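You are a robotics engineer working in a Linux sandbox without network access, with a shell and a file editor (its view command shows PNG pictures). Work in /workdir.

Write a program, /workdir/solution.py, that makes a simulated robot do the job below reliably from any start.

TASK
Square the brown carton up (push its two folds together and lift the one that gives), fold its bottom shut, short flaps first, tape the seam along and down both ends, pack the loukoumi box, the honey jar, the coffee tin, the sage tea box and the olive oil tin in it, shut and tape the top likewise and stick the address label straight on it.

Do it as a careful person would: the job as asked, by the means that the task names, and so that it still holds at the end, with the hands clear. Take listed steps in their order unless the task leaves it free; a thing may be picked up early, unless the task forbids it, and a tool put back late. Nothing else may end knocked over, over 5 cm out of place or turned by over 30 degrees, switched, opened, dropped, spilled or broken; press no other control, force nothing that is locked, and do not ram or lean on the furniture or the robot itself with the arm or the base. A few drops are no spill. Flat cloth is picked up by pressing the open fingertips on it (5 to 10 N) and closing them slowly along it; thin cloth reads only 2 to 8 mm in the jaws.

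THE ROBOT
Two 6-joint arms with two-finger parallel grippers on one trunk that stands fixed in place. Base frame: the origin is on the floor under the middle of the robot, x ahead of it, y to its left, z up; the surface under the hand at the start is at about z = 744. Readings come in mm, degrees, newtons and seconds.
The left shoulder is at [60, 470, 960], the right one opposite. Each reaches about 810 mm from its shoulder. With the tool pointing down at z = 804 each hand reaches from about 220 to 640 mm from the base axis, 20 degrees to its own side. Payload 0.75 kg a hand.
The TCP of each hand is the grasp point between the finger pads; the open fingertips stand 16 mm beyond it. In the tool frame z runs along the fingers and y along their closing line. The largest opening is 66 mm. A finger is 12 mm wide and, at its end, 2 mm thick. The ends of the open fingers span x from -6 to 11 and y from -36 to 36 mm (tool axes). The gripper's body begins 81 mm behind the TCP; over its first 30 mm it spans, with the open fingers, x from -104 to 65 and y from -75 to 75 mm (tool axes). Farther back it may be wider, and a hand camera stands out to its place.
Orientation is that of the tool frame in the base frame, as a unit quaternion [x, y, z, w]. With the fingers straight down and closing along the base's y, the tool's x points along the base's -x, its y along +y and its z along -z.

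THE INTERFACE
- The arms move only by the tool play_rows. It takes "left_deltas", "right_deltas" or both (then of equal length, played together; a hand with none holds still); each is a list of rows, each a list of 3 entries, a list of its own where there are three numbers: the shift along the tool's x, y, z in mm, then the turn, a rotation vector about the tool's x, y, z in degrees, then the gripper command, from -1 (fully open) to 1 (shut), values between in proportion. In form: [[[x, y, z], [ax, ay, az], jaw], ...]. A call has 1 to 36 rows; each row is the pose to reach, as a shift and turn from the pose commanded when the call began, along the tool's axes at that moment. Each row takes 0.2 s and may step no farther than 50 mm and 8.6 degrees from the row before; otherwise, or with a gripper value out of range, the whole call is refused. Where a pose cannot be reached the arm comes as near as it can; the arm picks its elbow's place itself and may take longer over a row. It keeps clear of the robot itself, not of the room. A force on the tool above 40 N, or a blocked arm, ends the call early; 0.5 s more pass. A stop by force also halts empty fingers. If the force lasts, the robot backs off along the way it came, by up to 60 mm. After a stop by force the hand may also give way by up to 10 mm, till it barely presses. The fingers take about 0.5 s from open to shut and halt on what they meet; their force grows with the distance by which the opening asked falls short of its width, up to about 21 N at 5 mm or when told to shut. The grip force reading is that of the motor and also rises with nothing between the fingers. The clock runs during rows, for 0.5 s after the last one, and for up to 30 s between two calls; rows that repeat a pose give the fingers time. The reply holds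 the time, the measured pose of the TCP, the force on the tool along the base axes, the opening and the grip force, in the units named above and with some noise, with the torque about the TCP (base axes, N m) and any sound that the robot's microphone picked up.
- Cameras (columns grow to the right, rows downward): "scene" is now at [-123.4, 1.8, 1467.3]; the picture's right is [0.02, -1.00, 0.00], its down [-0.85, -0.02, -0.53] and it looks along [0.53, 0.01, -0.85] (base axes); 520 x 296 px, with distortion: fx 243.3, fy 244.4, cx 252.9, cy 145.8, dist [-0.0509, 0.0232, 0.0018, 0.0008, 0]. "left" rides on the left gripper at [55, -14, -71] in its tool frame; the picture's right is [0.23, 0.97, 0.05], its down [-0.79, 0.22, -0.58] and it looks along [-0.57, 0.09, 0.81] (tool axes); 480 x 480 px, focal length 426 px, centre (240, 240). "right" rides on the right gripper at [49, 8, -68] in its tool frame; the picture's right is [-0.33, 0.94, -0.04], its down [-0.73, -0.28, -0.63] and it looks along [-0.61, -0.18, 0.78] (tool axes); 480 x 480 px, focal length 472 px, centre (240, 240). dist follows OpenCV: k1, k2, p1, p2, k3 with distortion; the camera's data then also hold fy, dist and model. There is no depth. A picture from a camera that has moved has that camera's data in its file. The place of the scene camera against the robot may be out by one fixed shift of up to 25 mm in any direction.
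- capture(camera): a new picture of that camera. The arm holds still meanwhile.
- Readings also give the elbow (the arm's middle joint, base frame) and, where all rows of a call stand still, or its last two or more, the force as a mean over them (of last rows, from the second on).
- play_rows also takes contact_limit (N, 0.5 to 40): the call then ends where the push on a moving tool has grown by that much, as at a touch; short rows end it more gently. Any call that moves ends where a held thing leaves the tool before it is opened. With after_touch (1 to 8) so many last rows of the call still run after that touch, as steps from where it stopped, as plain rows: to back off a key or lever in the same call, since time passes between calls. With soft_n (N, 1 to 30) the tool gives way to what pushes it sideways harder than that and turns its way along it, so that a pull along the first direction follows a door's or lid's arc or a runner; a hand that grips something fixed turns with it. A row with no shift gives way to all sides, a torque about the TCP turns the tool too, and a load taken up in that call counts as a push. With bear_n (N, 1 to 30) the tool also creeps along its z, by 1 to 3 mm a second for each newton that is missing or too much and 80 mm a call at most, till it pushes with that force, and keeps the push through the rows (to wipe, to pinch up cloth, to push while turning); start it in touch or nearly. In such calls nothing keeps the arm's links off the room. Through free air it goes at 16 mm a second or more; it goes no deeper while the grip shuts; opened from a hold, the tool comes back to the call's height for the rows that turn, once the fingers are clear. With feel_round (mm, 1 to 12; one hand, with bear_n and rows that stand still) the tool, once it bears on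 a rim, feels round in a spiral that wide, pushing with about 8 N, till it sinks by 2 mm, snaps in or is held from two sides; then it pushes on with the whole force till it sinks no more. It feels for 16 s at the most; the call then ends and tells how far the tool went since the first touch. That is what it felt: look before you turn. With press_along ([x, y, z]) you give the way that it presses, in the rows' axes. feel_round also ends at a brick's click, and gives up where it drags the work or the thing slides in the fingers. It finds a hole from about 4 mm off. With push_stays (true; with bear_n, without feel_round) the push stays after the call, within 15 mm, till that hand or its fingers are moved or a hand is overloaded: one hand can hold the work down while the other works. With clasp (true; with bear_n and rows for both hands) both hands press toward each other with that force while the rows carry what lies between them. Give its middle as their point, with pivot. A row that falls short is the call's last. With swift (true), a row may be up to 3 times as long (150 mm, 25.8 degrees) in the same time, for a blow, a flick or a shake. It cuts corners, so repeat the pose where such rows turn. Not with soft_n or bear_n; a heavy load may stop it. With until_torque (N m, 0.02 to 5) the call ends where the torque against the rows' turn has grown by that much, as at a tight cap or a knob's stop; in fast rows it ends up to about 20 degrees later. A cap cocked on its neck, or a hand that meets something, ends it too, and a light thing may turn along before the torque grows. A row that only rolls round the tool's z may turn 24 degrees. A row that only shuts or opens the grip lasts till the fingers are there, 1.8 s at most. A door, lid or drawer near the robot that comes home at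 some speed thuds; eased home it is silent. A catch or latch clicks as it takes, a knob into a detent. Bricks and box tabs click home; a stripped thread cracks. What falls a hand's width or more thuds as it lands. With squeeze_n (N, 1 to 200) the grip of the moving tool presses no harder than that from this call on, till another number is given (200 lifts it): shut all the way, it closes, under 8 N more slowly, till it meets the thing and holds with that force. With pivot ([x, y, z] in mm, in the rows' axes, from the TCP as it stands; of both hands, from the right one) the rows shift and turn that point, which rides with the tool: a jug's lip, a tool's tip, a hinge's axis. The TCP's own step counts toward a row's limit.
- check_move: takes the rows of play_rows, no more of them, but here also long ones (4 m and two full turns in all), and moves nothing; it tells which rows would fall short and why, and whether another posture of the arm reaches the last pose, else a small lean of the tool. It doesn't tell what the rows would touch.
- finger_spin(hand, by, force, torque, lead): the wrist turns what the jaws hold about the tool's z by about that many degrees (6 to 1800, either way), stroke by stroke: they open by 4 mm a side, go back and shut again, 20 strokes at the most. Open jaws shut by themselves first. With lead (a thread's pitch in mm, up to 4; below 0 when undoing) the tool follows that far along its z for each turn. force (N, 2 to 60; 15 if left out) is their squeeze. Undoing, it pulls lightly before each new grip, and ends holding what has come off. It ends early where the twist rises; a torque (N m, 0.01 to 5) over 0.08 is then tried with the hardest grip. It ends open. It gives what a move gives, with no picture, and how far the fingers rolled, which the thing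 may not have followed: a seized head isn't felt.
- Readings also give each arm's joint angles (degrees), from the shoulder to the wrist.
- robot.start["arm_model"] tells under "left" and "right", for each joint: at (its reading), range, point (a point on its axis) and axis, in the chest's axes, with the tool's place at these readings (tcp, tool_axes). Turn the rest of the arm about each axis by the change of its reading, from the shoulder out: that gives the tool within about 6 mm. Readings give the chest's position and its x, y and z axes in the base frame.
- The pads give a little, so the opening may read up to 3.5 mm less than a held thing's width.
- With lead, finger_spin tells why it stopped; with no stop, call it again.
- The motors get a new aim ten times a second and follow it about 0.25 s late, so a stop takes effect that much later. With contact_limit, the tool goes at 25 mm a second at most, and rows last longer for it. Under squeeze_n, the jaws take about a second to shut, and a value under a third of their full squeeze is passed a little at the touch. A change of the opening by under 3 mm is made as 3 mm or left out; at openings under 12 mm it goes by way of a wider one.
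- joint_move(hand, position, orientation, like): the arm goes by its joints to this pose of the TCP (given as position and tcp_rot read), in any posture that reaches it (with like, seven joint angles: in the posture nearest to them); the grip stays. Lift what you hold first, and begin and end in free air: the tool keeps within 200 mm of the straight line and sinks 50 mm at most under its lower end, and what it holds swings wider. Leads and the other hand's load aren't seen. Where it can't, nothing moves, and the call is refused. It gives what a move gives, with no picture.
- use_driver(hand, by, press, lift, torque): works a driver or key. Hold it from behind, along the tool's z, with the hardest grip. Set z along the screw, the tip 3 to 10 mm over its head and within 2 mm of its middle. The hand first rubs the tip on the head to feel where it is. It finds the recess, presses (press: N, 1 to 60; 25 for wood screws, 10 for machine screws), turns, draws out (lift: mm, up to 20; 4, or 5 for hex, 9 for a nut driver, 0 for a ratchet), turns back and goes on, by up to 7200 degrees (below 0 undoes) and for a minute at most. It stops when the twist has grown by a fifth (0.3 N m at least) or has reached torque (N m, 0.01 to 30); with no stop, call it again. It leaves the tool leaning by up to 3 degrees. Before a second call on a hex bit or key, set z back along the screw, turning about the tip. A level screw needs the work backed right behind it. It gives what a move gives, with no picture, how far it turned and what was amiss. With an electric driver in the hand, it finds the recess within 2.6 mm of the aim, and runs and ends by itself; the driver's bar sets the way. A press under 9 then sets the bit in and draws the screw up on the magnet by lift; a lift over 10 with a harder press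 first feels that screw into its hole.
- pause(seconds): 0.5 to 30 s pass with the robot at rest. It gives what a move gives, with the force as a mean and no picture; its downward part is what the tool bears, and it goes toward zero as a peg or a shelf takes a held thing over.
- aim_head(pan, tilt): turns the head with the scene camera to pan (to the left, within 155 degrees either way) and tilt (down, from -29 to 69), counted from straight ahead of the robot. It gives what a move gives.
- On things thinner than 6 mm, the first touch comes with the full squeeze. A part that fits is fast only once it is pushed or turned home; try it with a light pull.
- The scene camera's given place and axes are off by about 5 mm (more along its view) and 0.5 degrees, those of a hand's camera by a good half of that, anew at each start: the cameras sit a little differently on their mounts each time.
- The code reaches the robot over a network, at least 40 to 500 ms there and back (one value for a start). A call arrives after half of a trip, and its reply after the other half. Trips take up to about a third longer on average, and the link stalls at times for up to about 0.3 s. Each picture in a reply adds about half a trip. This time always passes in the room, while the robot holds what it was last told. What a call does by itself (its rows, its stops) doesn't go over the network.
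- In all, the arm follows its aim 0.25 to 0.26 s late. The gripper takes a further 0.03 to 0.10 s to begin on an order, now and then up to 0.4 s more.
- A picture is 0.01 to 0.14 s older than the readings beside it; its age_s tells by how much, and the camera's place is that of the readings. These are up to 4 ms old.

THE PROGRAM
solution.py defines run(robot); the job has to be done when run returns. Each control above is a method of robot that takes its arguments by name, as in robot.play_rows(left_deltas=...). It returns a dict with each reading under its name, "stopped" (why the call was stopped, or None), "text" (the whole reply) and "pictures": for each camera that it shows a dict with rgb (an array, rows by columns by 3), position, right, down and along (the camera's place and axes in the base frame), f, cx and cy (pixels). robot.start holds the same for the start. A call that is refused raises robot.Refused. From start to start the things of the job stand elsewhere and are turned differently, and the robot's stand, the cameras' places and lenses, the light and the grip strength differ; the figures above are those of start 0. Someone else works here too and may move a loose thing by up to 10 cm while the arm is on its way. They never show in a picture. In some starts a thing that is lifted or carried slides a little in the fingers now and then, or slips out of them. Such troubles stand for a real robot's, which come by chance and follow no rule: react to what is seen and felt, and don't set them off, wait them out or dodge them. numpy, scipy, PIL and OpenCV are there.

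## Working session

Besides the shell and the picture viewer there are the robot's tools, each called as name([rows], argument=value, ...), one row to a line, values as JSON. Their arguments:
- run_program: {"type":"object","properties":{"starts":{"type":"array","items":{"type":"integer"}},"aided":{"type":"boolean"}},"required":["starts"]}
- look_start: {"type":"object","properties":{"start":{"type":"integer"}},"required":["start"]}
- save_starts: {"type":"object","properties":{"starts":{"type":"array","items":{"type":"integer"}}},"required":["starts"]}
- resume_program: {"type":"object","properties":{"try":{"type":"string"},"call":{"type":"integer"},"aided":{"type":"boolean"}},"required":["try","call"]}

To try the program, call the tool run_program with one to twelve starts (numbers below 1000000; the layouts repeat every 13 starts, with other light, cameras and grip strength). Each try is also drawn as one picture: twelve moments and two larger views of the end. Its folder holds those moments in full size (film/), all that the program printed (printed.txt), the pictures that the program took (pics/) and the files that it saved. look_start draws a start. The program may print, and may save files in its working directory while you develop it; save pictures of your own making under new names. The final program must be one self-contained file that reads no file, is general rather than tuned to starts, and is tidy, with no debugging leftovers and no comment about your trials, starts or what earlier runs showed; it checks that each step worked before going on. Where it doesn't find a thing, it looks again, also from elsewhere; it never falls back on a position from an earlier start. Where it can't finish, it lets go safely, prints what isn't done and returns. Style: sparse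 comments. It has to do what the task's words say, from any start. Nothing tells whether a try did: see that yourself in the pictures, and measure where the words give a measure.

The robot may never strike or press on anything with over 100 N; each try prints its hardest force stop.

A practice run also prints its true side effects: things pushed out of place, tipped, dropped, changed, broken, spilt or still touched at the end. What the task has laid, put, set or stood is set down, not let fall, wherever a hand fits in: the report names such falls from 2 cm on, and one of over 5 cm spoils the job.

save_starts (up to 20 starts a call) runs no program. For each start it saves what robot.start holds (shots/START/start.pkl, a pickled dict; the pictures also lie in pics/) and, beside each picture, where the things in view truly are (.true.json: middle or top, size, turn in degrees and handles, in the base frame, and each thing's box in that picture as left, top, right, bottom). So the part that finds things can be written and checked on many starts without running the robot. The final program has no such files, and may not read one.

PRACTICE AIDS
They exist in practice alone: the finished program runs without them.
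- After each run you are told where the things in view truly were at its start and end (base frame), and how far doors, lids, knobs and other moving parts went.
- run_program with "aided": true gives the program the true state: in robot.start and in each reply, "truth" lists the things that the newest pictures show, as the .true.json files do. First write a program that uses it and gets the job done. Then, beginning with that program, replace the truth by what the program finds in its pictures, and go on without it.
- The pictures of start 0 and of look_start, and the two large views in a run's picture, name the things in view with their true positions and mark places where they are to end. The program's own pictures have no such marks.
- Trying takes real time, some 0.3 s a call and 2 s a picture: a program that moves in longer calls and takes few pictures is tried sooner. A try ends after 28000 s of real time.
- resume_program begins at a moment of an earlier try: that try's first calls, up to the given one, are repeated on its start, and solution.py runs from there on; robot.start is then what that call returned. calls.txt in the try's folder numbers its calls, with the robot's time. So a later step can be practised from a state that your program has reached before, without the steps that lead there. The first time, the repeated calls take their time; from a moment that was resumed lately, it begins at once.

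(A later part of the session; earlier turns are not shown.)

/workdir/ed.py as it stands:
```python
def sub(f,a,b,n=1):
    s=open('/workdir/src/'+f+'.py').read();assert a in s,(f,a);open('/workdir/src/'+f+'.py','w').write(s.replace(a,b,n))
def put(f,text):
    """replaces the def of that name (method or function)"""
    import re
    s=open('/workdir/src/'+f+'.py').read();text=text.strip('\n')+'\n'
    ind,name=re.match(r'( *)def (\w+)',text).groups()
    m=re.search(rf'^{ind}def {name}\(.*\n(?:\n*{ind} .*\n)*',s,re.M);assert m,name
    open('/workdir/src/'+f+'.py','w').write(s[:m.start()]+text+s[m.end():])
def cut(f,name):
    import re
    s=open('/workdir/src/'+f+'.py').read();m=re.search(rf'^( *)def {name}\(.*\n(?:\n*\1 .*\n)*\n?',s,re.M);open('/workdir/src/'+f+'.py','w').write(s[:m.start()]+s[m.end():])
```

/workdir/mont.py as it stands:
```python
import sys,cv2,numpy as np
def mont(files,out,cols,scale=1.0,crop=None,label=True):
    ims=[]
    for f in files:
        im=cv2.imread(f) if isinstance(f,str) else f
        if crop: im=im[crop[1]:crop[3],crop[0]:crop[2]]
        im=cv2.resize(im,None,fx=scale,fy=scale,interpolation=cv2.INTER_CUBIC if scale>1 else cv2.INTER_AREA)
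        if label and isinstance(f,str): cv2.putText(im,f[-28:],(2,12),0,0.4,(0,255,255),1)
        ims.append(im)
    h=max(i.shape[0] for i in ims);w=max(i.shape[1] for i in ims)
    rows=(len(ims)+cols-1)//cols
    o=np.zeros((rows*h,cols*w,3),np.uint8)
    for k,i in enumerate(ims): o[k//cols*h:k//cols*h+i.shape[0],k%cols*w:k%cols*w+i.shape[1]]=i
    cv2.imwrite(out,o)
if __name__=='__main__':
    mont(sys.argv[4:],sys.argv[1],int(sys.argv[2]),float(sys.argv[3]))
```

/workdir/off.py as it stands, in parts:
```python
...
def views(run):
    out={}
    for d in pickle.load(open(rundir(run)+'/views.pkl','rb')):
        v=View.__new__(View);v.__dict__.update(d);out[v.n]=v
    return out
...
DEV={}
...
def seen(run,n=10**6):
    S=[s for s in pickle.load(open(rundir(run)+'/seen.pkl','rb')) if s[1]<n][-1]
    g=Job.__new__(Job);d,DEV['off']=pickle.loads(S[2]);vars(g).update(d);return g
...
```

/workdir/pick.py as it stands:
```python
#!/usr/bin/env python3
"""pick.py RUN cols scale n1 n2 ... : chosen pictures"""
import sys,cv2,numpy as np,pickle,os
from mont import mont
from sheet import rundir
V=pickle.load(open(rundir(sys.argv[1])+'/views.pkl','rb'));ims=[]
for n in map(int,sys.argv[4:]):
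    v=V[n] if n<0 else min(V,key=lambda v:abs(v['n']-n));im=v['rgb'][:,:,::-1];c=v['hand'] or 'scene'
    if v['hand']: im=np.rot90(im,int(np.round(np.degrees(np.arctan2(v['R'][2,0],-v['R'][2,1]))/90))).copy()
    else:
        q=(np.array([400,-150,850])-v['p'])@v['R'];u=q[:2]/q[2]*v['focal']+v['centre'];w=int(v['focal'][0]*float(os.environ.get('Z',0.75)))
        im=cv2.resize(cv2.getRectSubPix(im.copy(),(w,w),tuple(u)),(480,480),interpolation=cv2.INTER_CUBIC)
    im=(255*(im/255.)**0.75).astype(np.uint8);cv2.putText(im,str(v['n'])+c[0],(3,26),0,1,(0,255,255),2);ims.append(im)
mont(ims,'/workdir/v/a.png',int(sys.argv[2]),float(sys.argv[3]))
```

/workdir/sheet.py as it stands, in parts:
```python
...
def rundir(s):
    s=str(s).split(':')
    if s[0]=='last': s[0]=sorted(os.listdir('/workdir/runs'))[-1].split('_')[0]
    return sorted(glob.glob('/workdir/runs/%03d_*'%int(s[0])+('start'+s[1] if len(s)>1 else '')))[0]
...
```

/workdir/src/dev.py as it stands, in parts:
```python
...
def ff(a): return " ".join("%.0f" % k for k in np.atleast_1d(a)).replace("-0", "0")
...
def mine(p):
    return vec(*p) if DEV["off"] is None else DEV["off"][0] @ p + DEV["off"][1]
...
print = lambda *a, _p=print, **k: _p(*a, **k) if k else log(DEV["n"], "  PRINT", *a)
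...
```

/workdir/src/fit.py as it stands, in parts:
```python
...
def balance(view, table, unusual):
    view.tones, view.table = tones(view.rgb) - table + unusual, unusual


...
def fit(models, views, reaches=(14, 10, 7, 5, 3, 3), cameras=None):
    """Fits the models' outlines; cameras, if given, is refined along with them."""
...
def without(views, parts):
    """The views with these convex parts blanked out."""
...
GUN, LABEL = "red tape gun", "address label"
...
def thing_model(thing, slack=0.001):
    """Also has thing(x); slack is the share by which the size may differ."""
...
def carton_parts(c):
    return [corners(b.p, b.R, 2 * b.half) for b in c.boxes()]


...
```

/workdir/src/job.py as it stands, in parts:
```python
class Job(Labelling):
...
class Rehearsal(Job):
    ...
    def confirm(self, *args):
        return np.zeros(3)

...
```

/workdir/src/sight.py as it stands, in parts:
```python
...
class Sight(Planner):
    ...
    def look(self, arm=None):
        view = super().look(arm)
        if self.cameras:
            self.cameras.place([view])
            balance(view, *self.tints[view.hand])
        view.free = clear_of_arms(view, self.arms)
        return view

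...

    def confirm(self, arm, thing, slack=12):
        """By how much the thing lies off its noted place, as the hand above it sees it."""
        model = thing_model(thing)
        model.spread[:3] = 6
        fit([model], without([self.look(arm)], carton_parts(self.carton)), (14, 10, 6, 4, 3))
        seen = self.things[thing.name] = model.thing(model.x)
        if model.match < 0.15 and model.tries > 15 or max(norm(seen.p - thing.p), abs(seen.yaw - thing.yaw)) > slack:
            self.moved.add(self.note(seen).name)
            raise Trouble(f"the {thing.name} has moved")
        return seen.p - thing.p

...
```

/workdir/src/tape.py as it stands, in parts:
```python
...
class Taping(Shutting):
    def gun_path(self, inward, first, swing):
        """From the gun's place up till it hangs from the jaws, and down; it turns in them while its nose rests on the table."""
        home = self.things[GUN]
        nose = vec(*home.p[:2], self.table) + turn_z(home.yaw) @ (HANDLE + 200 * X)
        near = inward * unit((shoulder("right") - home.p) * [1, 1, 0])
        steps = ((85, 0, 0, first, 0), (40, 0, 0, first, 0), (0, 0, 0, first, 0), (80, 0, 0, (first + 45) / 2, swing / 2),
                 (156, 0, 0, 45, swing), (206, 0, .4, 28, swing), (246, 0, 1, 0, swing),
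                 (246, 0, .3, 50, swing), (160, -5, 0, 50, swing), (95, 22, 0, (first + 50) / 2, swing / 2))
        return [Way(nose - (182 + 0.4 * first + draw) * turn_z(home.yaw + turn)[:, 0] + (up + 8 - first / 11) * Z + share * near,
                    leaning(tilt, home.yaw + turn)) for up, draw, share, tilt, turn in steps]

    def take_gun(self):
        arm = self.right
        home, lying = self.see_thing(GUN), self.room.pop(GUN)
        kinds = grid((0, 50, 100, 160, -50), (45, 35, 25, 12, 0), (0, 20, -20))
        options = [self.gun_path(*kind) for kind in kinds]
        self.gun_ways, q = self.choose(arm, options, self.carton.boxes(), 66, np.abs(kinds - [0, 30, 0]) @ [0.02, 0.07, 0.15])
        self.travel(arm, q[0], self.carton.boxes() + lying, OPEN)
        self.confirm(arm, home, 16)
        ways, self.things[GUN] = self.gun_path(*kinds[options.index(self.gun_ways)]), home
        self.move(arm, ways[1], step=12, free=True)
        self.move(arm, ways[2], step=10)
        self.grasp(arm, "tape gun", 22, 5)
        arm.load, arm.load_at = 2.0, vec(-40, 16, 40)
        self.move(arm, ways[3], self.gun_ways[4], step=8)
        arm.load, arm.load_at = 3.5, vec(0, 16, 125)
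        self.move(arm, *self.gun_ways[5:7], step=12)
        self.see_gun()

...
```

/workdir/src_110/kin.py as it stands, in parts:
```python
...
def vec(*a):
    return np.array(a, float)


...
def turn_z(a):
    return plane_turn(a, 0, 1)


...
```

```bash
cd /workdir && cat src/dev.py
```

```text
import pickle, json, os, time, traceback, glob
np.set_printoptions(precision=1, suppress=True, linewidth=190)
LOG = open("log.txt", "w")
REC, VIEWS, TRUTH, STATES, SEEN = [], [], {}, {}, []
DEV = dict(n=0, moved=0, off=None, t0=time.time())
DRY = os.getcwd().startswith("/tmp/dry")
def log(*a): print(*a, file=LOG, flush=True)
def ff(a): return " ".join("%.0f" % k for k in np.atleast_1d(a)).replace("-0", "0")
_call, _look, _check = Rig.call, Sight.look, Rig.check
def dev_call(self, name, **kw):
    DEV["n"] += 1
    r = _call(self, name, **kw)
    for t in r.get("truth", []) if name == "capture" else []:
        TRUTH[t["name"]] = dict(t, n=DEV["n"])
    if name != "capture":
        DEV["moved"] = DEV["n"]
        REC.append(dict(n=DEV["n"], f=name, kw=kw, r={k: v for k, v in r.items() if k not in ("truth", "text")}))
        if r.get("stopped") or r.get("heard"): log(DEV["n"], "  !!", r.get("stopped") or "", r.get("heard") or "")
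    return r
def dev_check(self, reply, arms):
    for a in arms:
        log(DEV["n"], a.name[0], "p", a.p.round(), "e", a.p - a.aim.p, logm(a.R @ a.aim.R.T), "q", a.q.round(), "F", a.force.round(), "w", a.width)
        REC[-1][a.name] = dict(q=a.q, true_q=a.true_q, aim_q=a.aim_q, sent=a.sent, p=a.p, R=a.R, aim=(a.aim.p, a.aim.R, a.aim.push), trail=a.trail)
    _check(self, reply, arms)
def fresh(): return {k: t for k, t in TRUTH.items() if t["n"] >= DEV["moved"]}
def dev_look(self, arm=None):
    v = _look(self, arm)
    v.n, v.truth = DEV["n"], fresh()
    VIEWS.append(dict(vars(v), tones=None, maps={}))
    log(DEV["n"], "pic", arm.name if arm else "scene")
    return v
Rig.call, Sight.look, Rig.check = dev_call, dev_look, dev_check
NAMES = dict(front=FRONT, right=RIGHT, back=BACK, left=LEFT)
def true_carton(guess, truth=None):
    pts, flaps, opening = {}, {}, None
    for k, t in (truth or fresh()).items():
        w = k.split()
        if w[1:2] != ["carton"] or w[-1] == "inside": continue
        key = FRONT if len(w) == 2 else NAMES[w[2]] if w[3] == "wall" else (NAMES[w[2]], HEAD if w[3] == "bottom" else FOOT)
        pts[key] = mine(t["centre"])
        if isinstance(key, tuple): flaps[key] = t["now"]
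        elif key: opening = 180 - t["now"] if key == BACK else t["now"]
    if len(pts) < 3 or opening is None: return None
    B = Carton(np.zeros(3), np.eye(3), opening).but(flaps).boards()
    m, w = np.array([B[k].p for k in pts]), np.array(list(pts.values()))
    R = Rotation.align_vectors(w - w.mean(0), m - m.mean(0))[0].as_matrix()
    c = Carton(w.mean(0) - R @ m.mean(0), R, opening, {k: flaps.get(k, np.nan) for k in guess.flaps})
    return max([c, c.half_turned(), c.upended(), c.upended().half_turned()], key=lambda k: np.trace(k.R.T @ guess.R))
def mine(p):
    return vec(*p) if DEV["off"] is None else DEV["off"][0] @ p + DEV["off"][1]
def tell(c):
    if c is None: return "-"
    return f"({ff(c.middle)}) y{c.yaw:.0f} t{np.degrees(np.arccos(min(1, abs(c.R[2]).max()))):.0f} o{c.opening:.0f} H[{ff([c.flaps[w,HEAD] for w in range(4)])}]"
def diff(c, t):
    if t is None: return ""
    return f"({ff(c.middle - t.middle)}) y{c.yaw - t.yaw:.1f} o{c.opening - t.opening:.0f} H[{ff([c.flaps[w,HEAD] - t.flaps[w,HEAD] for w in range(4)])}]"
_fit = fit
def fit(models, *a, **k):
    _fit(models, *a, **k); DEV["match"] = DEV.get("match", []) + ["%.2f/%d" % (models[0].match, models[0].tries)]
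def state(g): return pickle.dumps(({k: v for k, v in vars(g).items() if k != "robot"} | dict(sights=[]), DEV["off"]))
def real(g): return not isinstance(g, Rehearsal)
def wrapped(cls, name, after=None, keep=False):
    old = getattr(cls, name)
    def new(g, *a, **k):
        if not real(g): return old(g, *a, **k)
        n = DEV["n"]
        if keep:
            STATES.setdefault(n, state(g)); log(f"== {n} {name} {' '.join(x if isinstance(x, str) else ff(x) for x in a if isinstance(x, (str, int, float, np.ndarray)))} {time.time() - DEV['t0']:.0f}s")
        else: SEEN.append((name, n, state(g), pickle.dumps(a))); DEV["match"] = []
        r = None
        try:
            r = old(g, *a, **k); return r
        except Trouble as e:
            DEV.get("last") is e or log(DEV["n"], "  TROUBLE", name, e); DEV["last"] = e; raise
        finally:
            if after: after(g, r, *a)
    setattr(cls, name, new)
def ms(): m = DEV["match"]; return " ".join(m[:1] + sorted(m[1:])[-1:])
def after_survey(g, r):
    k = [k for k in g.things if k in TRUTH]
    if len(k) > 2:
        m, w = np.array([TRUTH[n]["centre"] for n in k]), np.array([g.things[n].p for n in k])
        R = turn_z(logm(Rotation.align_vectors((w - w.mean(0)) * [1, 1, 0], (m - m.mean(0)) * [1, 1, 0])[0].as_matrix())[2])
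        DEV["off"] = R, w.mean(0) - R @ m.mean(0); log("   found", len(k), "off", ff((w - m).mean(0)), "worst", ff(np.abs(w - m @ R.T - DEV["off"][1]).max(0)), "C", diff(g.carton, true_carton(g.carton, TRUTH)))
def after_carton(g, r, *a): log("   C", DEV["n"], tell(g.carton), ms(), "err", diff(g.carton, true_carton(g.carton)))
def after_thing(g, r, name):
    t = fresh().get(name); log("   T", DEV["n"], name, r and ff(r.p), r and r.toppled and "toppled %s y%.0f" % (ff(r.size), r.yaw) or "", ms(), t and r and "err " + ff(r.p - mine(t["centre"])) + " tilt %s" % t["tilt"])
def after_confirm(g, r, arm, th, *a):
    t = fresh().get(th.name); log("   conf", DEV["n"], r is not None and ff(r), ms(), t and "true " + ff(mine(t["centre"]) - th.p))
def true_roller(g):
    t = fresh().get(GUN)
    if not t: return None
    R = g.right; c, h = R.R.T @ (mine(t['centre']) - R.p), R.R.T @ (mine(t['handles'][0]) - R.p)
    u = unit((c - h) * [1, 0, 1]); G = np.column_stack([u, Y, np.cross(u, Y)])
    return h - G @ vec(-96, -16.5, 29) + G @ ROLLER
def after_gun(g, r):
    t = true_roller(g); log("   G", DEV["n"], ff(g.gun[0] + g.gun[1] @ ROLLER), ms(), t is not None and "true " + ff(t))
def spy(g):
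    if DRY or not TRUTH or not SPY: return
    g.look(); k = true_carton(g.carton); s = tell(k); t = fresh().get(GUN)
    if g.gun and k and t:
        cc, h = mine(t['centre']), mine(t['handles'][0]); a, n = k.R[:, 0], k.R[:, 2]
        r = rot(n, -18.3) @ unit(cc - h) * 236.5 + h - k.middle - 64.5 * Z; u = rot(n, -10) @ unit(cc - h)
        s += ' roller s %.0f z %.0f o %.0f lean %.0f' % (r @ a, r[2], r @ n, np.degrees(np.arctan2(-u @ a, -u[2])))
    elif k: s += " tips " + " | ".join(ff((a.tip - k.middle) @ k.R) for a in g.arms)
    log("   spy", DEV["n"], s, "F", ff(g.left.force), "|", ff(g.right.force))
def inside(g, *a):
    if not DRY and TRUTH: g.look()
    c = true_carton(g.carton) or g.carton
    log("   in", *[f"{k[:3]}({ff(((mine(t['centre']) - c.middle) @ c.R)[[0, 2]])}) y{wrap(t['yaw'] - c.yaw, 180):.0f} t{t['tilt']:.0f} z{t['foot_top_z'][0] - g.table:.0f}" for k, t in fresh().items() if k in GOODS and norm(t["centre"] - c.middle) < 150])
Job.spy, SPY, Job.debug = spy, True, lambda g, *a: real(g) and log("   dbg", *[x if isinstance(x, str) else ff(x) for x in a])
if DRY:
    expect = lambda h, w: h or w.startswith(("missed", "the ")) or (_ for _ in ()).throw(Trouble(w))
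    for k in ("see_carton", "see_thing", "see_gun", "confirm", "check_carton", "check_thing"): setattr(Sight, k, getattr(Rehearsal, k))
    Taping.check_strip = Rehearsal.check_strip; Labelling.see_label = Rehearsal.see_label; Sight.find_carton = Rehearsal.see_carton
    def dry_survey(g):
        seed = os.environ.get("FUZZ")
        if not seed: vars(g).update(pickle.load(open(f"/workdir/cal/g{os.environ['ST']}.pkl", "rb")))
        else:
            r = np.random.default_rng(int(seed)); F = open("/workdir/cal/fuzz.txt").read().split(); f = F[int(seed) % len(F)]
            v = pickle.loads(pickle.load(open(f, "rb"))[61])[0]; w = pickle.loads(pickle.load(open(r.choice(F), "rb"))[61])[0]
            vars(g).update(v, left=w["left"], right=w["right"], arms=w["arms"])
            name = r.choice([*GOODS, *GOODS, GUN]); t = g.things[name]; del g.room[name]
            for _ in range(200):
                p = t.p + r.uniform(70, 100) * turn_z(r.uniform(0, 360))[:, 0]
                if min(g.room_at(p), distance(p, g.carton.boxes())) > min(t.size[0], 220) / 2 + 15: break
            else: p = t.p
            g.note(t.at(p, t.yaw + r.uniform(-20, 20) * (not t.round))); log("FUZZ", f.split("/")[-2], name, ff(t.p[:2]), "to", ff(p[:2]))
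            for a in g.arms: g.robot.put(a.name, *a.sent, np.insert(a.q, 2, 0).tolist())
        [g.park(a) for a in g.arms]
    Sight.survey = dry_survey
else:
    for k, f in dict(see_carton=after_carton, find_carton=after_carton, see_thing=after_thing, confirm=after_confirm, see_gun=after_gun).items(): wrapped(Sight, k, f)
for k, f in dict(survey=after_survey, drag=None, unfold=None, lock=None, stand_up=None, lay_over=None, slide=None, pack=inside, bring_near=None, stand_again=None, draw_out=None, fold_left_flap=None,
                 fold_flaps=None, square_up=None, at_best_spot=None, shut=None, tape_other_end=None, fill=None, address=None, lay_strip=None, take_label=None, lay_label=None, seek=None, let_go=None).items(): wrapped(Job, k, f, True)
_choose, _travel = Planner.choose, Planner.travel
def dev_choose(self, arm, options, *a, **k):
    w, q = _choose(self, arm, options, *a, **k); z = w[-1].R[:, 2]
    if real(self): DEV[tuple(q[0])] = ("   chose", arm.name[0], options.index(w), "of", len(options), "score %.1f gap %.1f" % self.rating, "tilt %.0f toward %.0f" % (np.degrees(np.arccos(min(1, -z[2]))), heading(z)), q[-1].round())
    return w, q
def dev_travel(self, arm, goal, *a, **k):
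    if tuple(goal) in DEV: log(*DEV.pop(tuple(goal)))
    _travel(self, arm, goal, *a, **k)
Planner.choose, Planner.travel = dev_choose, dev_travel
_play = Rig.play
def dev_play(self, rows, options):
    n = DEV.get("slow")
    if not n or sys._getframe(1).f_code.co_name == "travel": return _play(self, rows, options)
    for k in range(0, len(next(iter(rows.values()))) - 1, n):
        _play(self, {a: r[k:k + n + 1] for a, r in rows.items()}, options); spy(self)
        for a in DEV.get("cams", ""): self.look(self.left if a == "l" else self.right)
Rig.play = dev_play
import sys, types
for _k in (Arm, Way, Box, Carton, Thing, Cameras):
    _k.__module__ = "off"; setattr(sys.modules.setdefault("off", types.ModuleType("off")), _k.__name__, _k)
def restore(robot, run, call):
    d = glob.glob(f"/workdir/runs/{run}")[0]; g = Job.__new__(Job)
    STATES.update({k: v for k, v in pickle.load(open(d + "/states.pkl", "rb")).items() if k <= call})
    v, DEV["off"] = pickle.loads(STATES[call]); vars(g).update(v, robot=robot); DEV["n"] = DEV["moved"] = call
    for a in g.arms:
        if DRY: robot.put(a.name, *a.sent, np.insert(a.q, 2, 0).tolist())
        else: a.read(robot.start)
    if "tints" not in v: g.tints = {h: (b, np.zeros(3, np.float32)) for h, b in g.blue.items()}
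    TRUTH["x"] = dict(n=-1)
    return g
print = lambda *a, _p=print, **k: _p(*a, **k) if k else log(DEV["n"], "  PRINT", *a)
def run(robot):
    try:
        g = main(robot)
        STATES[DEV["n"]] = state(g); log(f"== {DEV['n']} end {time.time() - DEV['t0']:.0f}s")
    except Exception:
        e = traceback.format_exc().split("\n"); log("FAIL " + " > ".join(k for k in (l.split(" in ")[-1] for l in e if l.startswith("  File")) if k not in "run main <lambda> new at_best_spot dev_play dev_check move_both <genexpr> dev_choose dev_travel".split()), e[-2])
    for k, v in dict(rec=REC, views=VIEWS, states=STATES, seen=SEEN).items(): pickle.dump(v, open(k + ".pkl", "wb"))
```

```bash
cd /workdir && cat > t.py <<'E'
from off import *
for run in ['114:178']+[f'112:{s}' for s in (171,176,178,180,182,183,184,185)]:
    V=views(run);S=pickle.load(open(rundir(run)+'/seen.pkl','rb'))
    for name,n,st,a in S:
        a=pickle.loads(a)
        if name=='confirm' and a[1].name==GUN:
            g=Job.__new__(Job);d,DEV['off']=pickle.loads(st);vars(g).update(d)
            sc=max(k for k in V if k<=n and not V[k].hand);vs=[V[sc],V[n+1]]
            for v in vs: balance(v,*g.tints[v.hand])
            t=V[n+1].truth.get(GUN) or V[sc].truth.get(GUN);home=a[1];R=turn_z(home.yaw);out=[]
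            def err(th): return ff(((th.p+turn_z(th.yaw)@vec(-96,-16.5,0)-mine(t['handles'][0]))@R)[:2])
            out.append(err(home))
            for w in ([vs[0]],[vs[1]],vs):
                m=thing_model(home);m.spread[:3]=6;fit([m],without(w,carton_parts(g.carton)),(14,10,6,4,3));out.append(err(m.thing(m.x))+' (%.2f)'%m.match)
            print(run,n,' | '.join(out))
E
python3 t.py
```

```text
114:178 555 3 1 | -1 0 (0.88) | 4 -2 (0.46) | -1 -1 (0.62)
114:178 583 5 0 | 0 1 (0.85) | 5 -2 (0.45) | 0 -1 (0.61)
114:178 610 5 2 | -1 1 (0.89) | 3 -1 (0.41) | -1 0 (0.59)
112:171 152 -2 0 | -3 2 (0.86) | -1 -2 (0.58) | -1 -1 (0.63)
112:171 228 -1 6 | -4 2 (0.89) | -1 -1 (0.61) | -2 0 (0.71)
112:171 493 -2 2 | -5 1 (0.88) | -1 -2 (0.60) | -2 -1 (0.64)
112:171 588 0 5 | -4 2 (0.84) | -1 -1 (0.60) | -2 -1 (0.69)
112:176 150 -1 0 | -2 1 (0.82) | 2 -1 (0.67) | 0 -1 (0.76)
112:176 227 1 4 | -2 2 (0.77) | 2 -1 (0.67) | 0 -1 (0.74)
112:176 476 0 2 | -3 2 (0.81) | 2 -1 (0.66) | -1 0 (0.72)
112:176 561 -4 3 | -3 5 (0.74) | 2 -1 (0.66) | -1 -1 (0.69)
112:178 223 -2 -1 | 0 1 (0.83) | 0 -1 (0.45) | 0 0 (0.58)
112:178 300 1 4 | -1 1 (0.81) | 1 -2 (0.41) | -1 0 (0.58)
112:180 145 -2 -1 | -4 -1 (0.75) | -2 -1 (0.63) | -2 -1 (0.70)
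112:180 233 -2 0 | -4 -1 (0.84) | -1 -2 (0.60) | -2 -1 (0.69)
112:180 261 -1 -1 | -3 -2 (0.82) | 0 -3 (0.57) | 0 -2 (0.67)
112:180 515 -2 0 | -3 -1 (0.72) | 1 -1 (0.63) | 0 -1 (0.68)
112:180 597 -6 0 | -5 -1 (0.81) | 0 -2 (0.66) | 0 -2 (0.73)
112:182 137 -2 1 | -5 3 (0.81) | -2 -1 (0.55) | -3 1 (0.60)
112:182 220 1 7 | -5 4 (0.78) | -1 -1 (0.60) | -3 3 (0.68)
112:182 470 -2 1 | -5 6 (0.76) | -2 -2 (0.55) | -3 1 (0.64)
112:182 552 -1 7 | -5 6 (0.76) | -2 -1 (0.63) | -3 3 (0.64)
112:183 151 -2 -2 | -3 -2 (0.85) | -1 -3 (0.61) | -2 -3 (0.73)
112:183 228 0 0 | -4 -1 (0.81) | -1 -2 (0.71) | -2 -2 (0.77)
112:183 508 -3 -3 | -3 -2 (0.84) | -2 -3 (0.64) | -2 -3 (0.72)
112:183 591 -3 -3 | -4 -2 (0.83) | -1 -3 (0.73) | -2 -2 (0.78)
112:184 152 -2 1 | -4 2 (0.78) | 0 -1 (0.56) | -1 0 (0.60)
112:184 234 -3 7 | -4 2 (0.90) | -1 0 (0.59) | -2 0 (0.69)
112:184 560 -5 7 | -4 2 (0.89) | 0 -1 (0.60) | -1 0 (0.66)
112:184 654 -5 7 | -4 2 (0.90) | -1 -1 (0.59) | -2 1 (0.67)
112:185 160 -1 0 | -2 1 (0.79) | 0 -2 (0.56) | -1 0 (0.68)
112:185 187 -2 1 | -2 2 (0.88) | -1 -2 (0.57) | -2 2 (0.69)
112:185 263 -8 1 | -3 2 (0.86) | -1 -2 (0.57) | -3 2 (0.73)
112:185 503 1 -1 | -3 1 (0.83) | -1 -3 (0.55) | -2 1 (0.66)
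112:185 587 -9 -1 | -2 2 (0.81) | -1 -2 (0.57) | -2 3 (0.65)
```

```bash
cd /workdir && cat > t.py <<'E'
from off import *
for run in [f'109:{s}' for s in (171,174,176,178,179,180)]:
    V=views(run);S=pickle.load(open(rundir(run)+'/seen.pkl','rb'))
    for name,n,st,a in S:
        a=pickle.loads(a)
        if name=='see_gun':
            g=Job.__new__(Job);d,DEV['off']=pickle.loads(st);vars(g).update(d)
            if g.gun: continue
            if 'tints' not in d: g.tints = {h: (b, np.zeros(3, np.float32)) for h, b in g.blue.items()}
            k=max(k for k in V if k<=n);
            if not V[k].hand: continue
            vs=[V[max(j for j in V if j<k and not V[j].hand)],V[k]]
            for v in vs: balance(v,*g.tints[v.hand])
            t=V[k].truth.get(GUN);home=g.things[GUN];R=turn_z(home.yaw);out=[]
            def err(th): return ff(((th.p+turn_z(th.yaw)@vec(-96,-16.5,0)-mine(t['handles'][0]))@R)[:2])
            out.append(err(home))
            for w in ([vs[0]],[vs[1]],vs):
                m=thing_model(home);m.spread[:3]=6;fit([m],without(w,carton_parts(g.carton)),(14,10,6,4,3));out.append(err(m.thing(m.x))+' (%.2f/%d)'%(m.match,m.tries))
            print(run,n,' | '.join(out))
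E
python3 t.py; cat src/pack.py
```

```text
109:171 159 -2 0 | -4 1 (0.81/82) | 0 -2 (0.59/130) | -1 -1 (0.68/208)
109:171 270 -1 -1 | -2 -1 (0.82/81) | 1 -2 (0.58/129) | 0 -2 (0.67/210)
109:174 159 -2 0 | -6 2 (0.75/88) | -3 -2 (0.54/118) | -4 0 (0.61/204)
109:174 256 -2 1 | -7 4 (0.76/87) | -5 0 (0.55/124) | -5 1 (0.59/206)
109:174 495 -3 3 | -8 3 (0.76/84) | -5 -1 (0.57/124) | -6 1 (0.66/206)
109:174 572 -4 2 | -8 4 (0.76/83) | -6 -1 (0.56/122) | -6 1 (0.65/205)
109:176 152 -1 1 | -3 2 (0.78/103) | 3 -1 (0.68/125) | -1 0 (0.68/222)
109:176 220 -1 -1 | -3 1 (0.80/106) | 4 -2 (0.59/113) | -2 -1 (0.60/213)
109:176 267 -2 1 | -4 2 (0.78/106) | 3 -1 (0.59/113) | -2 0 (0.59/214)
109:176 335 -1 -1 | -3 1 (0.79/104) | 3 -1 (0.54/109) | -1 0 (0.60/215)
109:178 165 -1 -1 | -1 1 (0.78/110) | 1 -1 (0.48/131) | -1 0 (0.57/241)
109:178 235 0 2 | -1 2 (0.81/102) | 2 -1 (0.42/128) | 0 0 (0.55/226)
109:179 161 -2 0 | -4 0 (0.80/71) | -3 -2 (0.63/127) | -4 0 (0.67/195)
109:179 242 -4 1 | -4 0 (0.80/71) | -2 -2 (0.59/122) | -3 -1 (0.67/195)
109:179 489 -6 0 | -4 0 (0.82/70) | -3 -1 (0.58/123) | -3 0 (0.65/197)
109:179 586 -6 -2 | -5 0 (0.82/69) | -3 -2 (0.58/122) | -3 -1 (0.66/191)
109:180 160 -2 0 | -6 -1 (0.80/37) | -2 -2 (0.60/127) | -2 -1 (0.69/164)
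109:180 258 -1 0 | -4 0 (0.54/32) | 0 -1 (0.59/116) | 0 -1 (0.59/150)
109:180 541 -4 -2 | -3 -1 (0.77/45) | 0 -2 (0.57/125) | -1 -2 (0.62/169)
109:180 633 -6 0 | -5 -1 (0.87/51) | -1 -1 (0.59/127) | -2 -1 (0.69/176)


# ---------------------------------------------------------------- packing

# Where each thing goes in the carton (along, across), and the heading, tilt and sideways lean with which the hand fits in.
LAYOUT = {"loukoumi box": (75, 17, 78, 26, 18), "honey jar": (-72, -39, 230, 33, 0), "coffee tin": (8, -40, 232, 32, 0),
          "sage tea box": (12, 36, 90, 27, 0), "olive oil tin": (-57, 37, 123, 27, 0)}


def grip(thing, tilt, toward, lean=0):
    """The way down to a grip near the thing's top; with a lean, it comes down beside its place and is turned in on one edge."""
    flat = turn_z(toward)
    M = rot(flat[:, 0], -lean)
    middle = thing.p + (np.abs(M @ flat)[2] - Z) @ thing.size / 2 * Z
    way = Way(middle + (thing.size[2] / 2 - 5 - 0.0022 * tilt ** 2) * M[:, 2], M @ leaning(tilt, toward))
    return [Way(way.p + flat @ vec(-0.7 * lean, lean, up), turn_z(-1.1 * lean) @ way.R) for up in (75, 35 - 1.6 * lean)] + [way]


def carrying(thing, there, tilt, start, turn, height, lean=0):
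    """The path that takes a thing there, with its foot at this height between."""
    take, put = grip(thing, tilt, start), grip(there, tilt, start + turn, lean)
    a, b = take[-1].p, put[0].p
    level = a[2] + height - thing.p[2] + thing.size[2] / 2
    over = [Way(vec(*(a + t * (b - a))[:2], level), grip(there, tilt, start + t * turn, t * t * lean)[0].R)
            for t in np.linspace(0, 1, 7)]
    return take + over + put


def righting(thing, there, start, turn, tilt, roll):
    """The path that takes a toppled thing whose top is toward the heading start, and stands it there."""
    def way(t, up):
        M = turn_z(start + t * turn) @ turn_y(-90 * t)
        return Way(thing.p + t * (there.p - thing.p) + up * Z + M @ vec(12, 0, max(0, 25 - thing.size[2] / 2)),
                   M @ leaning(tilt, 180, roll))

    return [way(*step) for step in ((0, 90), (0, 58), (0, 0), *product(np.linspace(0, 1, 7), [105]), (1, 75), (1, 35), (1, 1))]


class Packing(Handling):
    def carry(self, arm, thing, plan, width, gape, release):
        (ways, q), boxes = plan, self.carton.boxes() + [thing.box()]
        self.park(self.other(arm), boxes)
        self.travel(arm, q[0], boxes, jaw_for(gape))
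        self.check_carton()
        self.move(arm, ways[1], step=10, free=True)
        off = self.confirm(arm, thing)
        self.moved.add(thing.name)
        ways = [Way(w.p + off, w.R) for w in ways[:4]] + ways[4:]
        self.move(arm, back(ways[2], 0, 25), ways[2], step=9)
        self.grasp(arm, thing.name, width, 8, 10 if "box" in thing.name else 15)
        try:
            self.move(arm, *ways[3:-3], step=20, free=True)
            self.move(arm, ways[-3], step=12, free=True)
            self.move(arm, *ways[-2:], step=9)
            expect(arm.width > width - 9, f"the {thing.name} has slipped out")
            expect(arm.p[2] < arm.aim.p[2] + 14, f"the {thing.name} does not go down")
        except Trouble:
            if arm.width > width - 9:
                k = min(range(3, len(ways) - 3), key=lambda k: norm(ways[k].p - arm.p))
                self.move(arm, *ways[k:1:-1], step=12)
            raise
        self.jaws(arm, jaw_for(release), squeeze_n=200)
        self.move(arm, back(ways[-1], 0, 35), ways[-3], ways[-4], step=14)

    def berth(self, thing):
        """The thing at its place in the carton, and the hand's tilt, heading and lean there."""
        c, (s, n, toward, tilt, lean) = self.carton, LAYOUT[thing.name]
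        changes = grid((-4, 0, 4), (-8, -4, 0, 4, 8), (-8, -4, 0, 4, 8))
        floor = vec(*c.middle[:2], self.table + 6 + thing.size[2] / 2)
        kinds = [(thing.at(floor + c.R @ vec(s, 0, n + a), 0), tilt + d, c.yaw + toward + b, lean) for a, b, d in changes]
        options = [[back(grip(*kind)[0], 0, up) for up in range(85, -76, -32)] for kind in kinds]
        ways, _ = self.choose(self.right, options, c.boxes(), min(66, thing.size[1] + 20),
                              np.abs(changes) @ [0.4, 0.1, 0.1] * (1 + lean / 3), room=8, least=-8, mate=False)
        return kinds[options.index(ways)]

    def plan_packing(self, thing, there, tilt, toward, lean):
        options = [carrying(thing, there, tilt, start, (toward - start) % 360 - around, self.table + 205, lean)
                   for start in thing.yaw + np.arange(0, 360, 20 if thing.round else 180) for around in (0, 360)]
        return self.choose(self.right, options, [self.carton.boxes()] * 9 + [[]] * 4, 66, mate=False, room=8, least=3)

    def handovers(self, thing, berth):
        """Free places within both hands' reach from which the right hand can pack this thing."""
        spots, places = [], []
        for x, y in product(range(240, 560, 25), range(-150, 180, 25)):
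            p = vec(x, y, thing.p[2] - 1)
            room = min(self.room_at(p), distance(p, self.carton.boxes()) - 45) - thing.size[0] / 2
            if room > 8:
                spots.append((max(norm(p - shoulder(hand)) for hand in SIDE) - 2 * min(room, 45), *p))
        for (cost, *p), yaw in product(sorted(spots)[:40], range(0, 180, 180 if thing.round else 20)):
            with suppress(Trouble):
                self.plan_packing(thing.at(p, yaw), *berth)
                places.append((thing.at(p, yaw), 0.03 * cost - self.rating[0]))
            if len(places) > (8 if thing.round else 30):
                break
        return places

    def draw_out(self, thing):
        """Takes a hemmed-in thing by one end and draws it along the table into the open."""
        arm, boxes, box = self.left, self.carton.boxes(), thing.box()
        rim = box.p + (grid((-1, -.5, 0, .5, 1), (-1, 0, 1), [0]) * box.half) @ box.R.T
        rim, u = np.vstack([rim, rim + 50 * Z]), box.R[:, 0]

        def room(shift):
            gaps = [distance(rim + t * shift, self.obstacles() + boxes).min() for t in np.linspace(0, 1, 6)]
            return min(gaps[-1], self.table_at(box.p + shift) - 30) * (min(gaps) >= min(gaps[0] - 1, 8))

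        shift = max((far * turn_z(a)[:, 0] for a in range(0, 360, 15) for far in (20, 35, 50)), key=room)
        kinds, options = grid((0, 15, 30, 45), (0, 180), (-.7, -.4, .4, .7), (0, -12, 12)), []
        for tilt, turn, end, lean in kinds:
            way = grip(thing, tilt, thing.yaw + turn)[2]
            options.append([Way(way.p + end * box.half[0] * u + t * shift + up * Z, rot(u, lean) @ way.R)
                            for t, up in ((0, 75), (0, 50), (0, 25), (0, 0), (1, 2), (1, 75))])
        ways, q = self.choose(arm, options, boxes, 66, np.abs(kinds) @ [0.02, 0, 3, 0.25], room=8, least=-4, mate=False)
        self.park(self.right, boxes)
        self.travel(arm, q[0], boxes + [box], OPEN)
        self.check_thing(thing.name)
        self.move(arm, ways[2], step=10, free=True)
        self.move(arm, ways[3], step=8)
        self.grasp(arm, thing.name, thing.size[1], 8, 6)
        self.move(arm, ways[4], step=6)
        self.jaws(arm, OPEN, squeeze_n=200)
        self.move(arm, ways[5])
        self.things[thing.name] = thing.at(thing.p + shift, thing.yaw)
        self.confirm(arm, self.things[thing.name], 99)
        self.park(arm, boxes + [self.things[thing.name].box()])

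    def bring_near(self, thing, berth):
        boxes, places, plans = self.carton.boxes(), self.handovers(thing, berth), []
        expect(places, f"there is no place from which to pack the {thing.name}")
        sides = [0] if thing.round or thing.size[0] > 60 else [0, 90]
        for arm, tilt, side, play in product(self.arms, (12, 28, 42, 56, 70), sides, (26, 11)):
            width = thing.size[0 if side else 1]
            gape = min(width + play, 66)
            skews = [0] if thing.round or gape < width + 20 else [0, -20, 20]
            starts = list(product(thing.yaw + side + np.arange(0, 360, 15 if thing.round else 180), skews))
            ends = [(there, there.yaw + side + k, cost) for there, cost in places
                    for k in range(0, 360, 30 if thing.round else 180)]
            with suppress(Trouble):
                takes = [grip(thing, tilt, start + skew) for start, skew in starts]
                costs = np.array([0.4 * abs(skew) for _, skew in starts])
                start = sum(starts[takes.index(self.choose(arm, takes, boxes, gape, costs, 10, 1, False)[0])])
                merit = self.rating[0] - 0.1 * tilt + 0.3 * (gape - width)
                if all(merit > plan[0] for plan in plans):
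                    paths = [carrying(thing, there, tilt, start, wrap(end - start), self.table + 100) for there, end, _ in ends]
                    plan = self.choose(arm, paths, boxes, gape, np.array([e[2] for e in ends]), 10, 1, False)
                    plans.append((merit + self.rating[0], arm, plan, ends[paths.index(plan[0])][0], width, gape))
        if not plans:
            expect(not thing.round, f"there is no way to fetch the {thing.name}")
            return self.draw_out(thing)
        _, arm, plan, there, width, gape = max(plans, key=lambda p: p[0])
        self.carry(arm, thing, plan, width, gape, gape)
        self.moved.discard(self.note(there.at(there.p + Z, there.yaw)).name)
        self.park(self.left, boxes)

    def stand_again(self, thing, berth):
        boxes, side, plans = self.carton.boxes(), 90 * (thing.size[1] > thing.size[2]), []
        ends = [(there, there.yaw + side + k, cost) for there, cost in self.handovers(thing.upright(), berth)
                for k in range(0, 360, 30 if there.round else 180)]
        for arm, flip, tilt, roll in product(self.arms, (0, 180), (24, 34, 44, 54), (0, 180)):
            start = thing.yaw + flip
            paths = [righting(thing, there, start, wrap(end - start), tilt, roll) for there, end, _ in ends]
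            with suppress(Trouble):
                plan = self.choose(arm, paths, boxes, 66, np.array([e[2] for e in ends]), 10, -3, False)
                plans.append((self.rating[0] - flip * (thing.name in CYLINDERS), arm, plan, ends[paths.index(plan[0])][0]))
        if not plans:
            return self.draw_out(thing)
        _, arm, plan, there = max(plans, key=lambda p: p[0])
        self.carry(arm, thing, plan, thing.size[1], 66, 66)
        self.note(there.at(there.p + Z, there.yaw))

    def pack(self, name):
        for _ in range(5):
            thing = self.see_thing(name)
            del self.room[name]
            berth, plan = self.berth(thing.upright()), None
            if thing.toppled:
                self.stand_again(thing, berth)
                continue
            with suppress(Trouble):
                plan = self.plan_packing(thing, *berth)
            if plan:
                return self.carry(self.right, thing, plan, thing.size[1], 66, thing.size[1] + 12)
            self.bring_near(thing, berth)
        raise Trouble(f"there is no way to pack the {name}")
```

```bash
cd /workdir && cat > t.py <<'E'
from ed import *
sub('sight','def confirm(self, arm, thing, slack=12):','def confirm(self, arm, thing, slack=12, views=()):')
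sub('sight','without([self.look(arm)], carton_parts(self.carton)), (14, 10, 6, 4, 3))','without([self.look(arm), *views], carton_parts(self.carton)), (14, 10, 6, 4, 3))')
sub('tape','self.confirm(arm, home, 16)','self.confirm(arm, home, 16, [self.look()])')
sub('tape','(182 + 0.4 * first + draw)','(186 + first / 3 + draw)')
E
python3 t.py; ./lg 112:184 | grep -n -E "^==|TROUBLE" | sed -n 20,60p | cut -c1-110
```

```text
354:== 232 lay_strip 757s
421:== 278 lay_over 879s
436:== 286 at_best_spot 1 902s
437:== 286 fill 465 -225 776 908s
438:== 286 stand_up 465 -225 776 908s
462:== 303 pack loukoumi box 951s
465:== 304 bring_near 952s
500:== 329 pack honey jar 999s
503:== 330 bring_near 1000s
542:== 357 pack coffee tin 1054s
545:== 358 bring_near 1054s
584:== 385 pack sage tea box 1112s
587:== 386 bring_near 1113s
588:== 386 draw_out 1113s
598:393 TROUBLE draw_out missed the sage tea box
602:== 394 let_go 1136s
622:== 406 pack sage tea box 1167s
625:== 407 bring_near 1168s
626:== 407 draw_out 1168s
634:412 TROUBLE draw_out the arm was stopped in row 4 (left hand): the force on the tool passed its limit at 4
638:== 413 let_go 1178s
660:== 427 pack sage tea box 1210s
663:== 428 bring_near 1211s
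664:== 428 draw_out 1211s
672:434 TROUBLE draw_out missed the sage tea box
676:== 435 let_go 1229s
696:== 447 pack sage tea box 1260s
699:== 448 bring_near 1260s
700:== 448 draw_out 1261s
717:== 460 bring_near 1285s
754:== 486 pack olive oil tin 1347s
757:== 487 bring_near 1348s
794:== 513 at_best_spot 1408s
795:== 513 shut 465 -175 776 1412s
796:== 513 slide 465 -175 776 -4 1412s
809:== 520 fold_flaps 1437s
815:== 523 fold_left_flap 1442s
866:== 558 lay_strip 1573s
935:== 603 at_best_spot 1737s
936:== 603 tape_other_end 465 -175 776 1766s
937:== 603 slide 465 -175 776 177 1766s
```

```bash
cd /workdir && ./lg 112:184 | sed -n '584,601p;622,636p;660,674p;696,724p' | grep -v PRINT | cut -c1-170; python3 pick.py 112:184 3 0.9 390 453 459
```

```text
== 385 pack sage tea box 1112s
386 pic scene
 T 386 sage tea box 527 31 779 0.72/43 err -1 0 0 tilt 0
== 386 bring_near 1113s
== 386 draw_out 1113s
 chose r 0 of 1 score -1.2 gap 137.5 tilt 0 toward -180 [-2 -17 112 0 85 -2]
387 r p [331 -479 1041] e [0.7 1 0.7] [-0.1 -0 0.7] q [-0 -16 111 -3 87 -4] F [8 -0 3] w 64.1
 chose l 70 of 96 score -19.1 gap -3.4 tilt 32 toward -2 [56 52 48 -29 63 40]
388 l p [506 37 882] e [-2.1 -1.6 2.4] [0.2 0.1 -0.3] q [51 46 58 -27 59 40] F [-9 11 1] w 65.9
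389 pic scene
390 pic left
391 l p [508 39 830] e [-0.5 0.9 0.5] [-0.2 0.3 0 ] q [50 50 61 -29 53 44] F [1 -3 4] w 65.9
392 l p [509 35 829] e [0.6 -3.1 24.6] [-0.8 -1.4 0.8] q [51 51 61 -31 53 47] F [-16 11 27] w 65.9
393 l p [509 35 829] e [0.8 -3.7 24.3] [-0.8 -1.9 0.6] q [51 51 61 -32 52 48] F [-12 7 27] w 65.9
393 TROUBLE draw_out missed the sage tea box
394 pic scene
 in lou(70 15) y74 t0 z5 cof(8 -41) y17 t0 z1
== 406 pack sage tea box 1167s
407 pic scene
 T 407 sage tea box 527 31 779 0.72/43 err -1 0 0 tilt 0
== 407 bring_near 1168s
== 407 draw_out 1168s
 chose l 70 of 96 score -19.1 gap -3.4 tilt 32 toward -2 [56 52 48 -29 63 40]
408 l p [504 36 878] e [-4.1 -2.3 -1.6] [0.3 0 -0.1] q [51 47 58 -27 59 41] F [-10 11 0] w 65.9
409 pic scene
410 pic left
411 l p [507 41 830] e [-0.8 1.9 -0.2] [0.3 0.1 -0.1] q [50 50 61 -29 53 44] F [-1 -0 6] w 65.9
412 !! stopped in row 4 (left hand): the force on the tool passed its limit at 40 N (the readings are from after the stop); the commanded pose is now the measured one 
412 l p [507 38 829] e [-0.9 -0.6 24.3] [-0.1 -0.7 0.6] q [51 50 61 -30 53 46] F [-5 6 -1] w 65.9
412 TROUBLE draw_out the arm was stopped in row 4 (left hand): the force on the tool passed its limit at 40 N (the readings are from after the stop)
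413 pic scene
 in lou(70 15) y74 t0 z5 hon(-71 -41) y60 t0 z5 cof(8 -41) y17 t0 z1
== 427 pack sage tea box 1210s
428 pic scene
 T 428 sage tea box 527 31 779 0.72/43 err -1 0 0 tilt 0
== 428 bring_near 1211s
== 428 draw_out 1211s
 chose l 70 of 96 score -19.1 gap -3.4 tilt 32 toward -2 [56 52 48 -29 63 40]
429 l p [507 37 878] e [-1.2 -1.2 -2.3] [0.2 0.1 -0.3] q [51 47 58 -27 59 40] F [-10 12 1] w 65.9
430 pic scene
431 pic left
432 l p [508 38 830] e [-0.1 -0.2 0.3] [-0 0 0.1] q [51 50 61 -29 53 44] F [0 -1 5] w 65.9
433 l p [510 35 830] e [1.8 -3.3 24.8] [-0.7 -1.7 0.2] q [51 51 61 -31 52 47] F [-15 10 26] w 65.9
434 l p [510 35 830] e [1.9 -3.3 24.7] [-0.9 -1.8 0.2] q [51 51 62 -32 52 47] F [-12 5 28] w 65.9
434 TROUBLE draw_out missed the sage tea box
435 pic scene
 in lou(70 15) y74 t0 z5 hon(-71 -41) y60 t0 z5 cof(8 -41) y17 t0 z1
== 447 pack sage tea box 1260s
448 pic scene
 T 448 sage tea box 527 31 779 0.72/43 err -1 0 0 tilt 0
== 448 bring_near 1260s
== 448 draw_out 1261s
 chose l 67 of 96 score -21.8 gap -3.9 tilt 32 toward -2 [56 54 43 -28 65 39]
449 l p [515 35 881] e [-1.5 -0.6 0.7] [0 0.1 0 ] q [50 48 55 -26 61 39] F [-10 11 1] w 65.9
450 pic scene
451 pic left
452 l p [518 36 834] e [1.9 0.4 4 ] [0.1 -0.4 -0.2] q [50 52 57 -29 55 42] F [-2 -0 8] w 65.9
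453 l p [510 28 803] e [-5.9 -7.1 -2.2] [0 -0.2 -1.2] q [51 55 58 -30 52 44] F [-4 3 5] w 65.7
454 l p [515 36 798] e [-0.9 0.7 -7.1] [0 0.2 0.1] q [50 55 58 -30 52 45] F [1 -4 4] w 39.9
455 l p [492 -7 803] e [1.2 1.4 -4.1] [0.2 0.2 0.7] q [55 60 46 -29 60 46] F [-11 15 2] w 39.8
456 l p [492 -7 803] e [1.2 1.4 -4.1] [0.2 0.2 0.7] q [55 60 46 -29 60 46] F [-1 2 2] w 65.8
457 l p [494 -8 883] e [2.5 -0.4 3.5] [-0.3 -0.3 0.5] q [55 55 42 -26 68 40] F [1 -1 -5] w 65.8
458 pic left
 conf 458 6 5 0 0.95/62 true 8 5 0
 chose l 0 of 1 score -2.0 gap 168.2 tilt 0 toward -180 [-2 -16 111 0 85 -2]
459 l p [331 480 1039] e [0.8 0.1 -1.2] [-0.2 0 0 ] q [-3 -16 112 2 87 -0] F [7 1 2] w 65.8
460 pic scene
 T 460 sage tea box 508 -8 779 0.76/43 err -2 0 0 tilt 0
== 460 bring_near 1285s
 chose l 0 of 62 score -21.9 gap 31.2 tilt 42 toward -0 [67 48 77 -53 51 100]
461 l p [508 -9 874] e [-0.2 -1.6 -3.9] [-0.2 0.1 0 ] q [52 46 64 -33 40 55] F [-8 10 2] w 65.8
462 pic scene
 dbg still 85 301 0 0 0
463 l p [509 -6 834] e [0.8 1.3 -3.7] [0.1 0.3 -0 ] q [52 50 66 -36 36 59] F [2 -3 4] w 65.8
464 pic left
 conf 464 0 0 0 0.97/101 true 2 0 0
```

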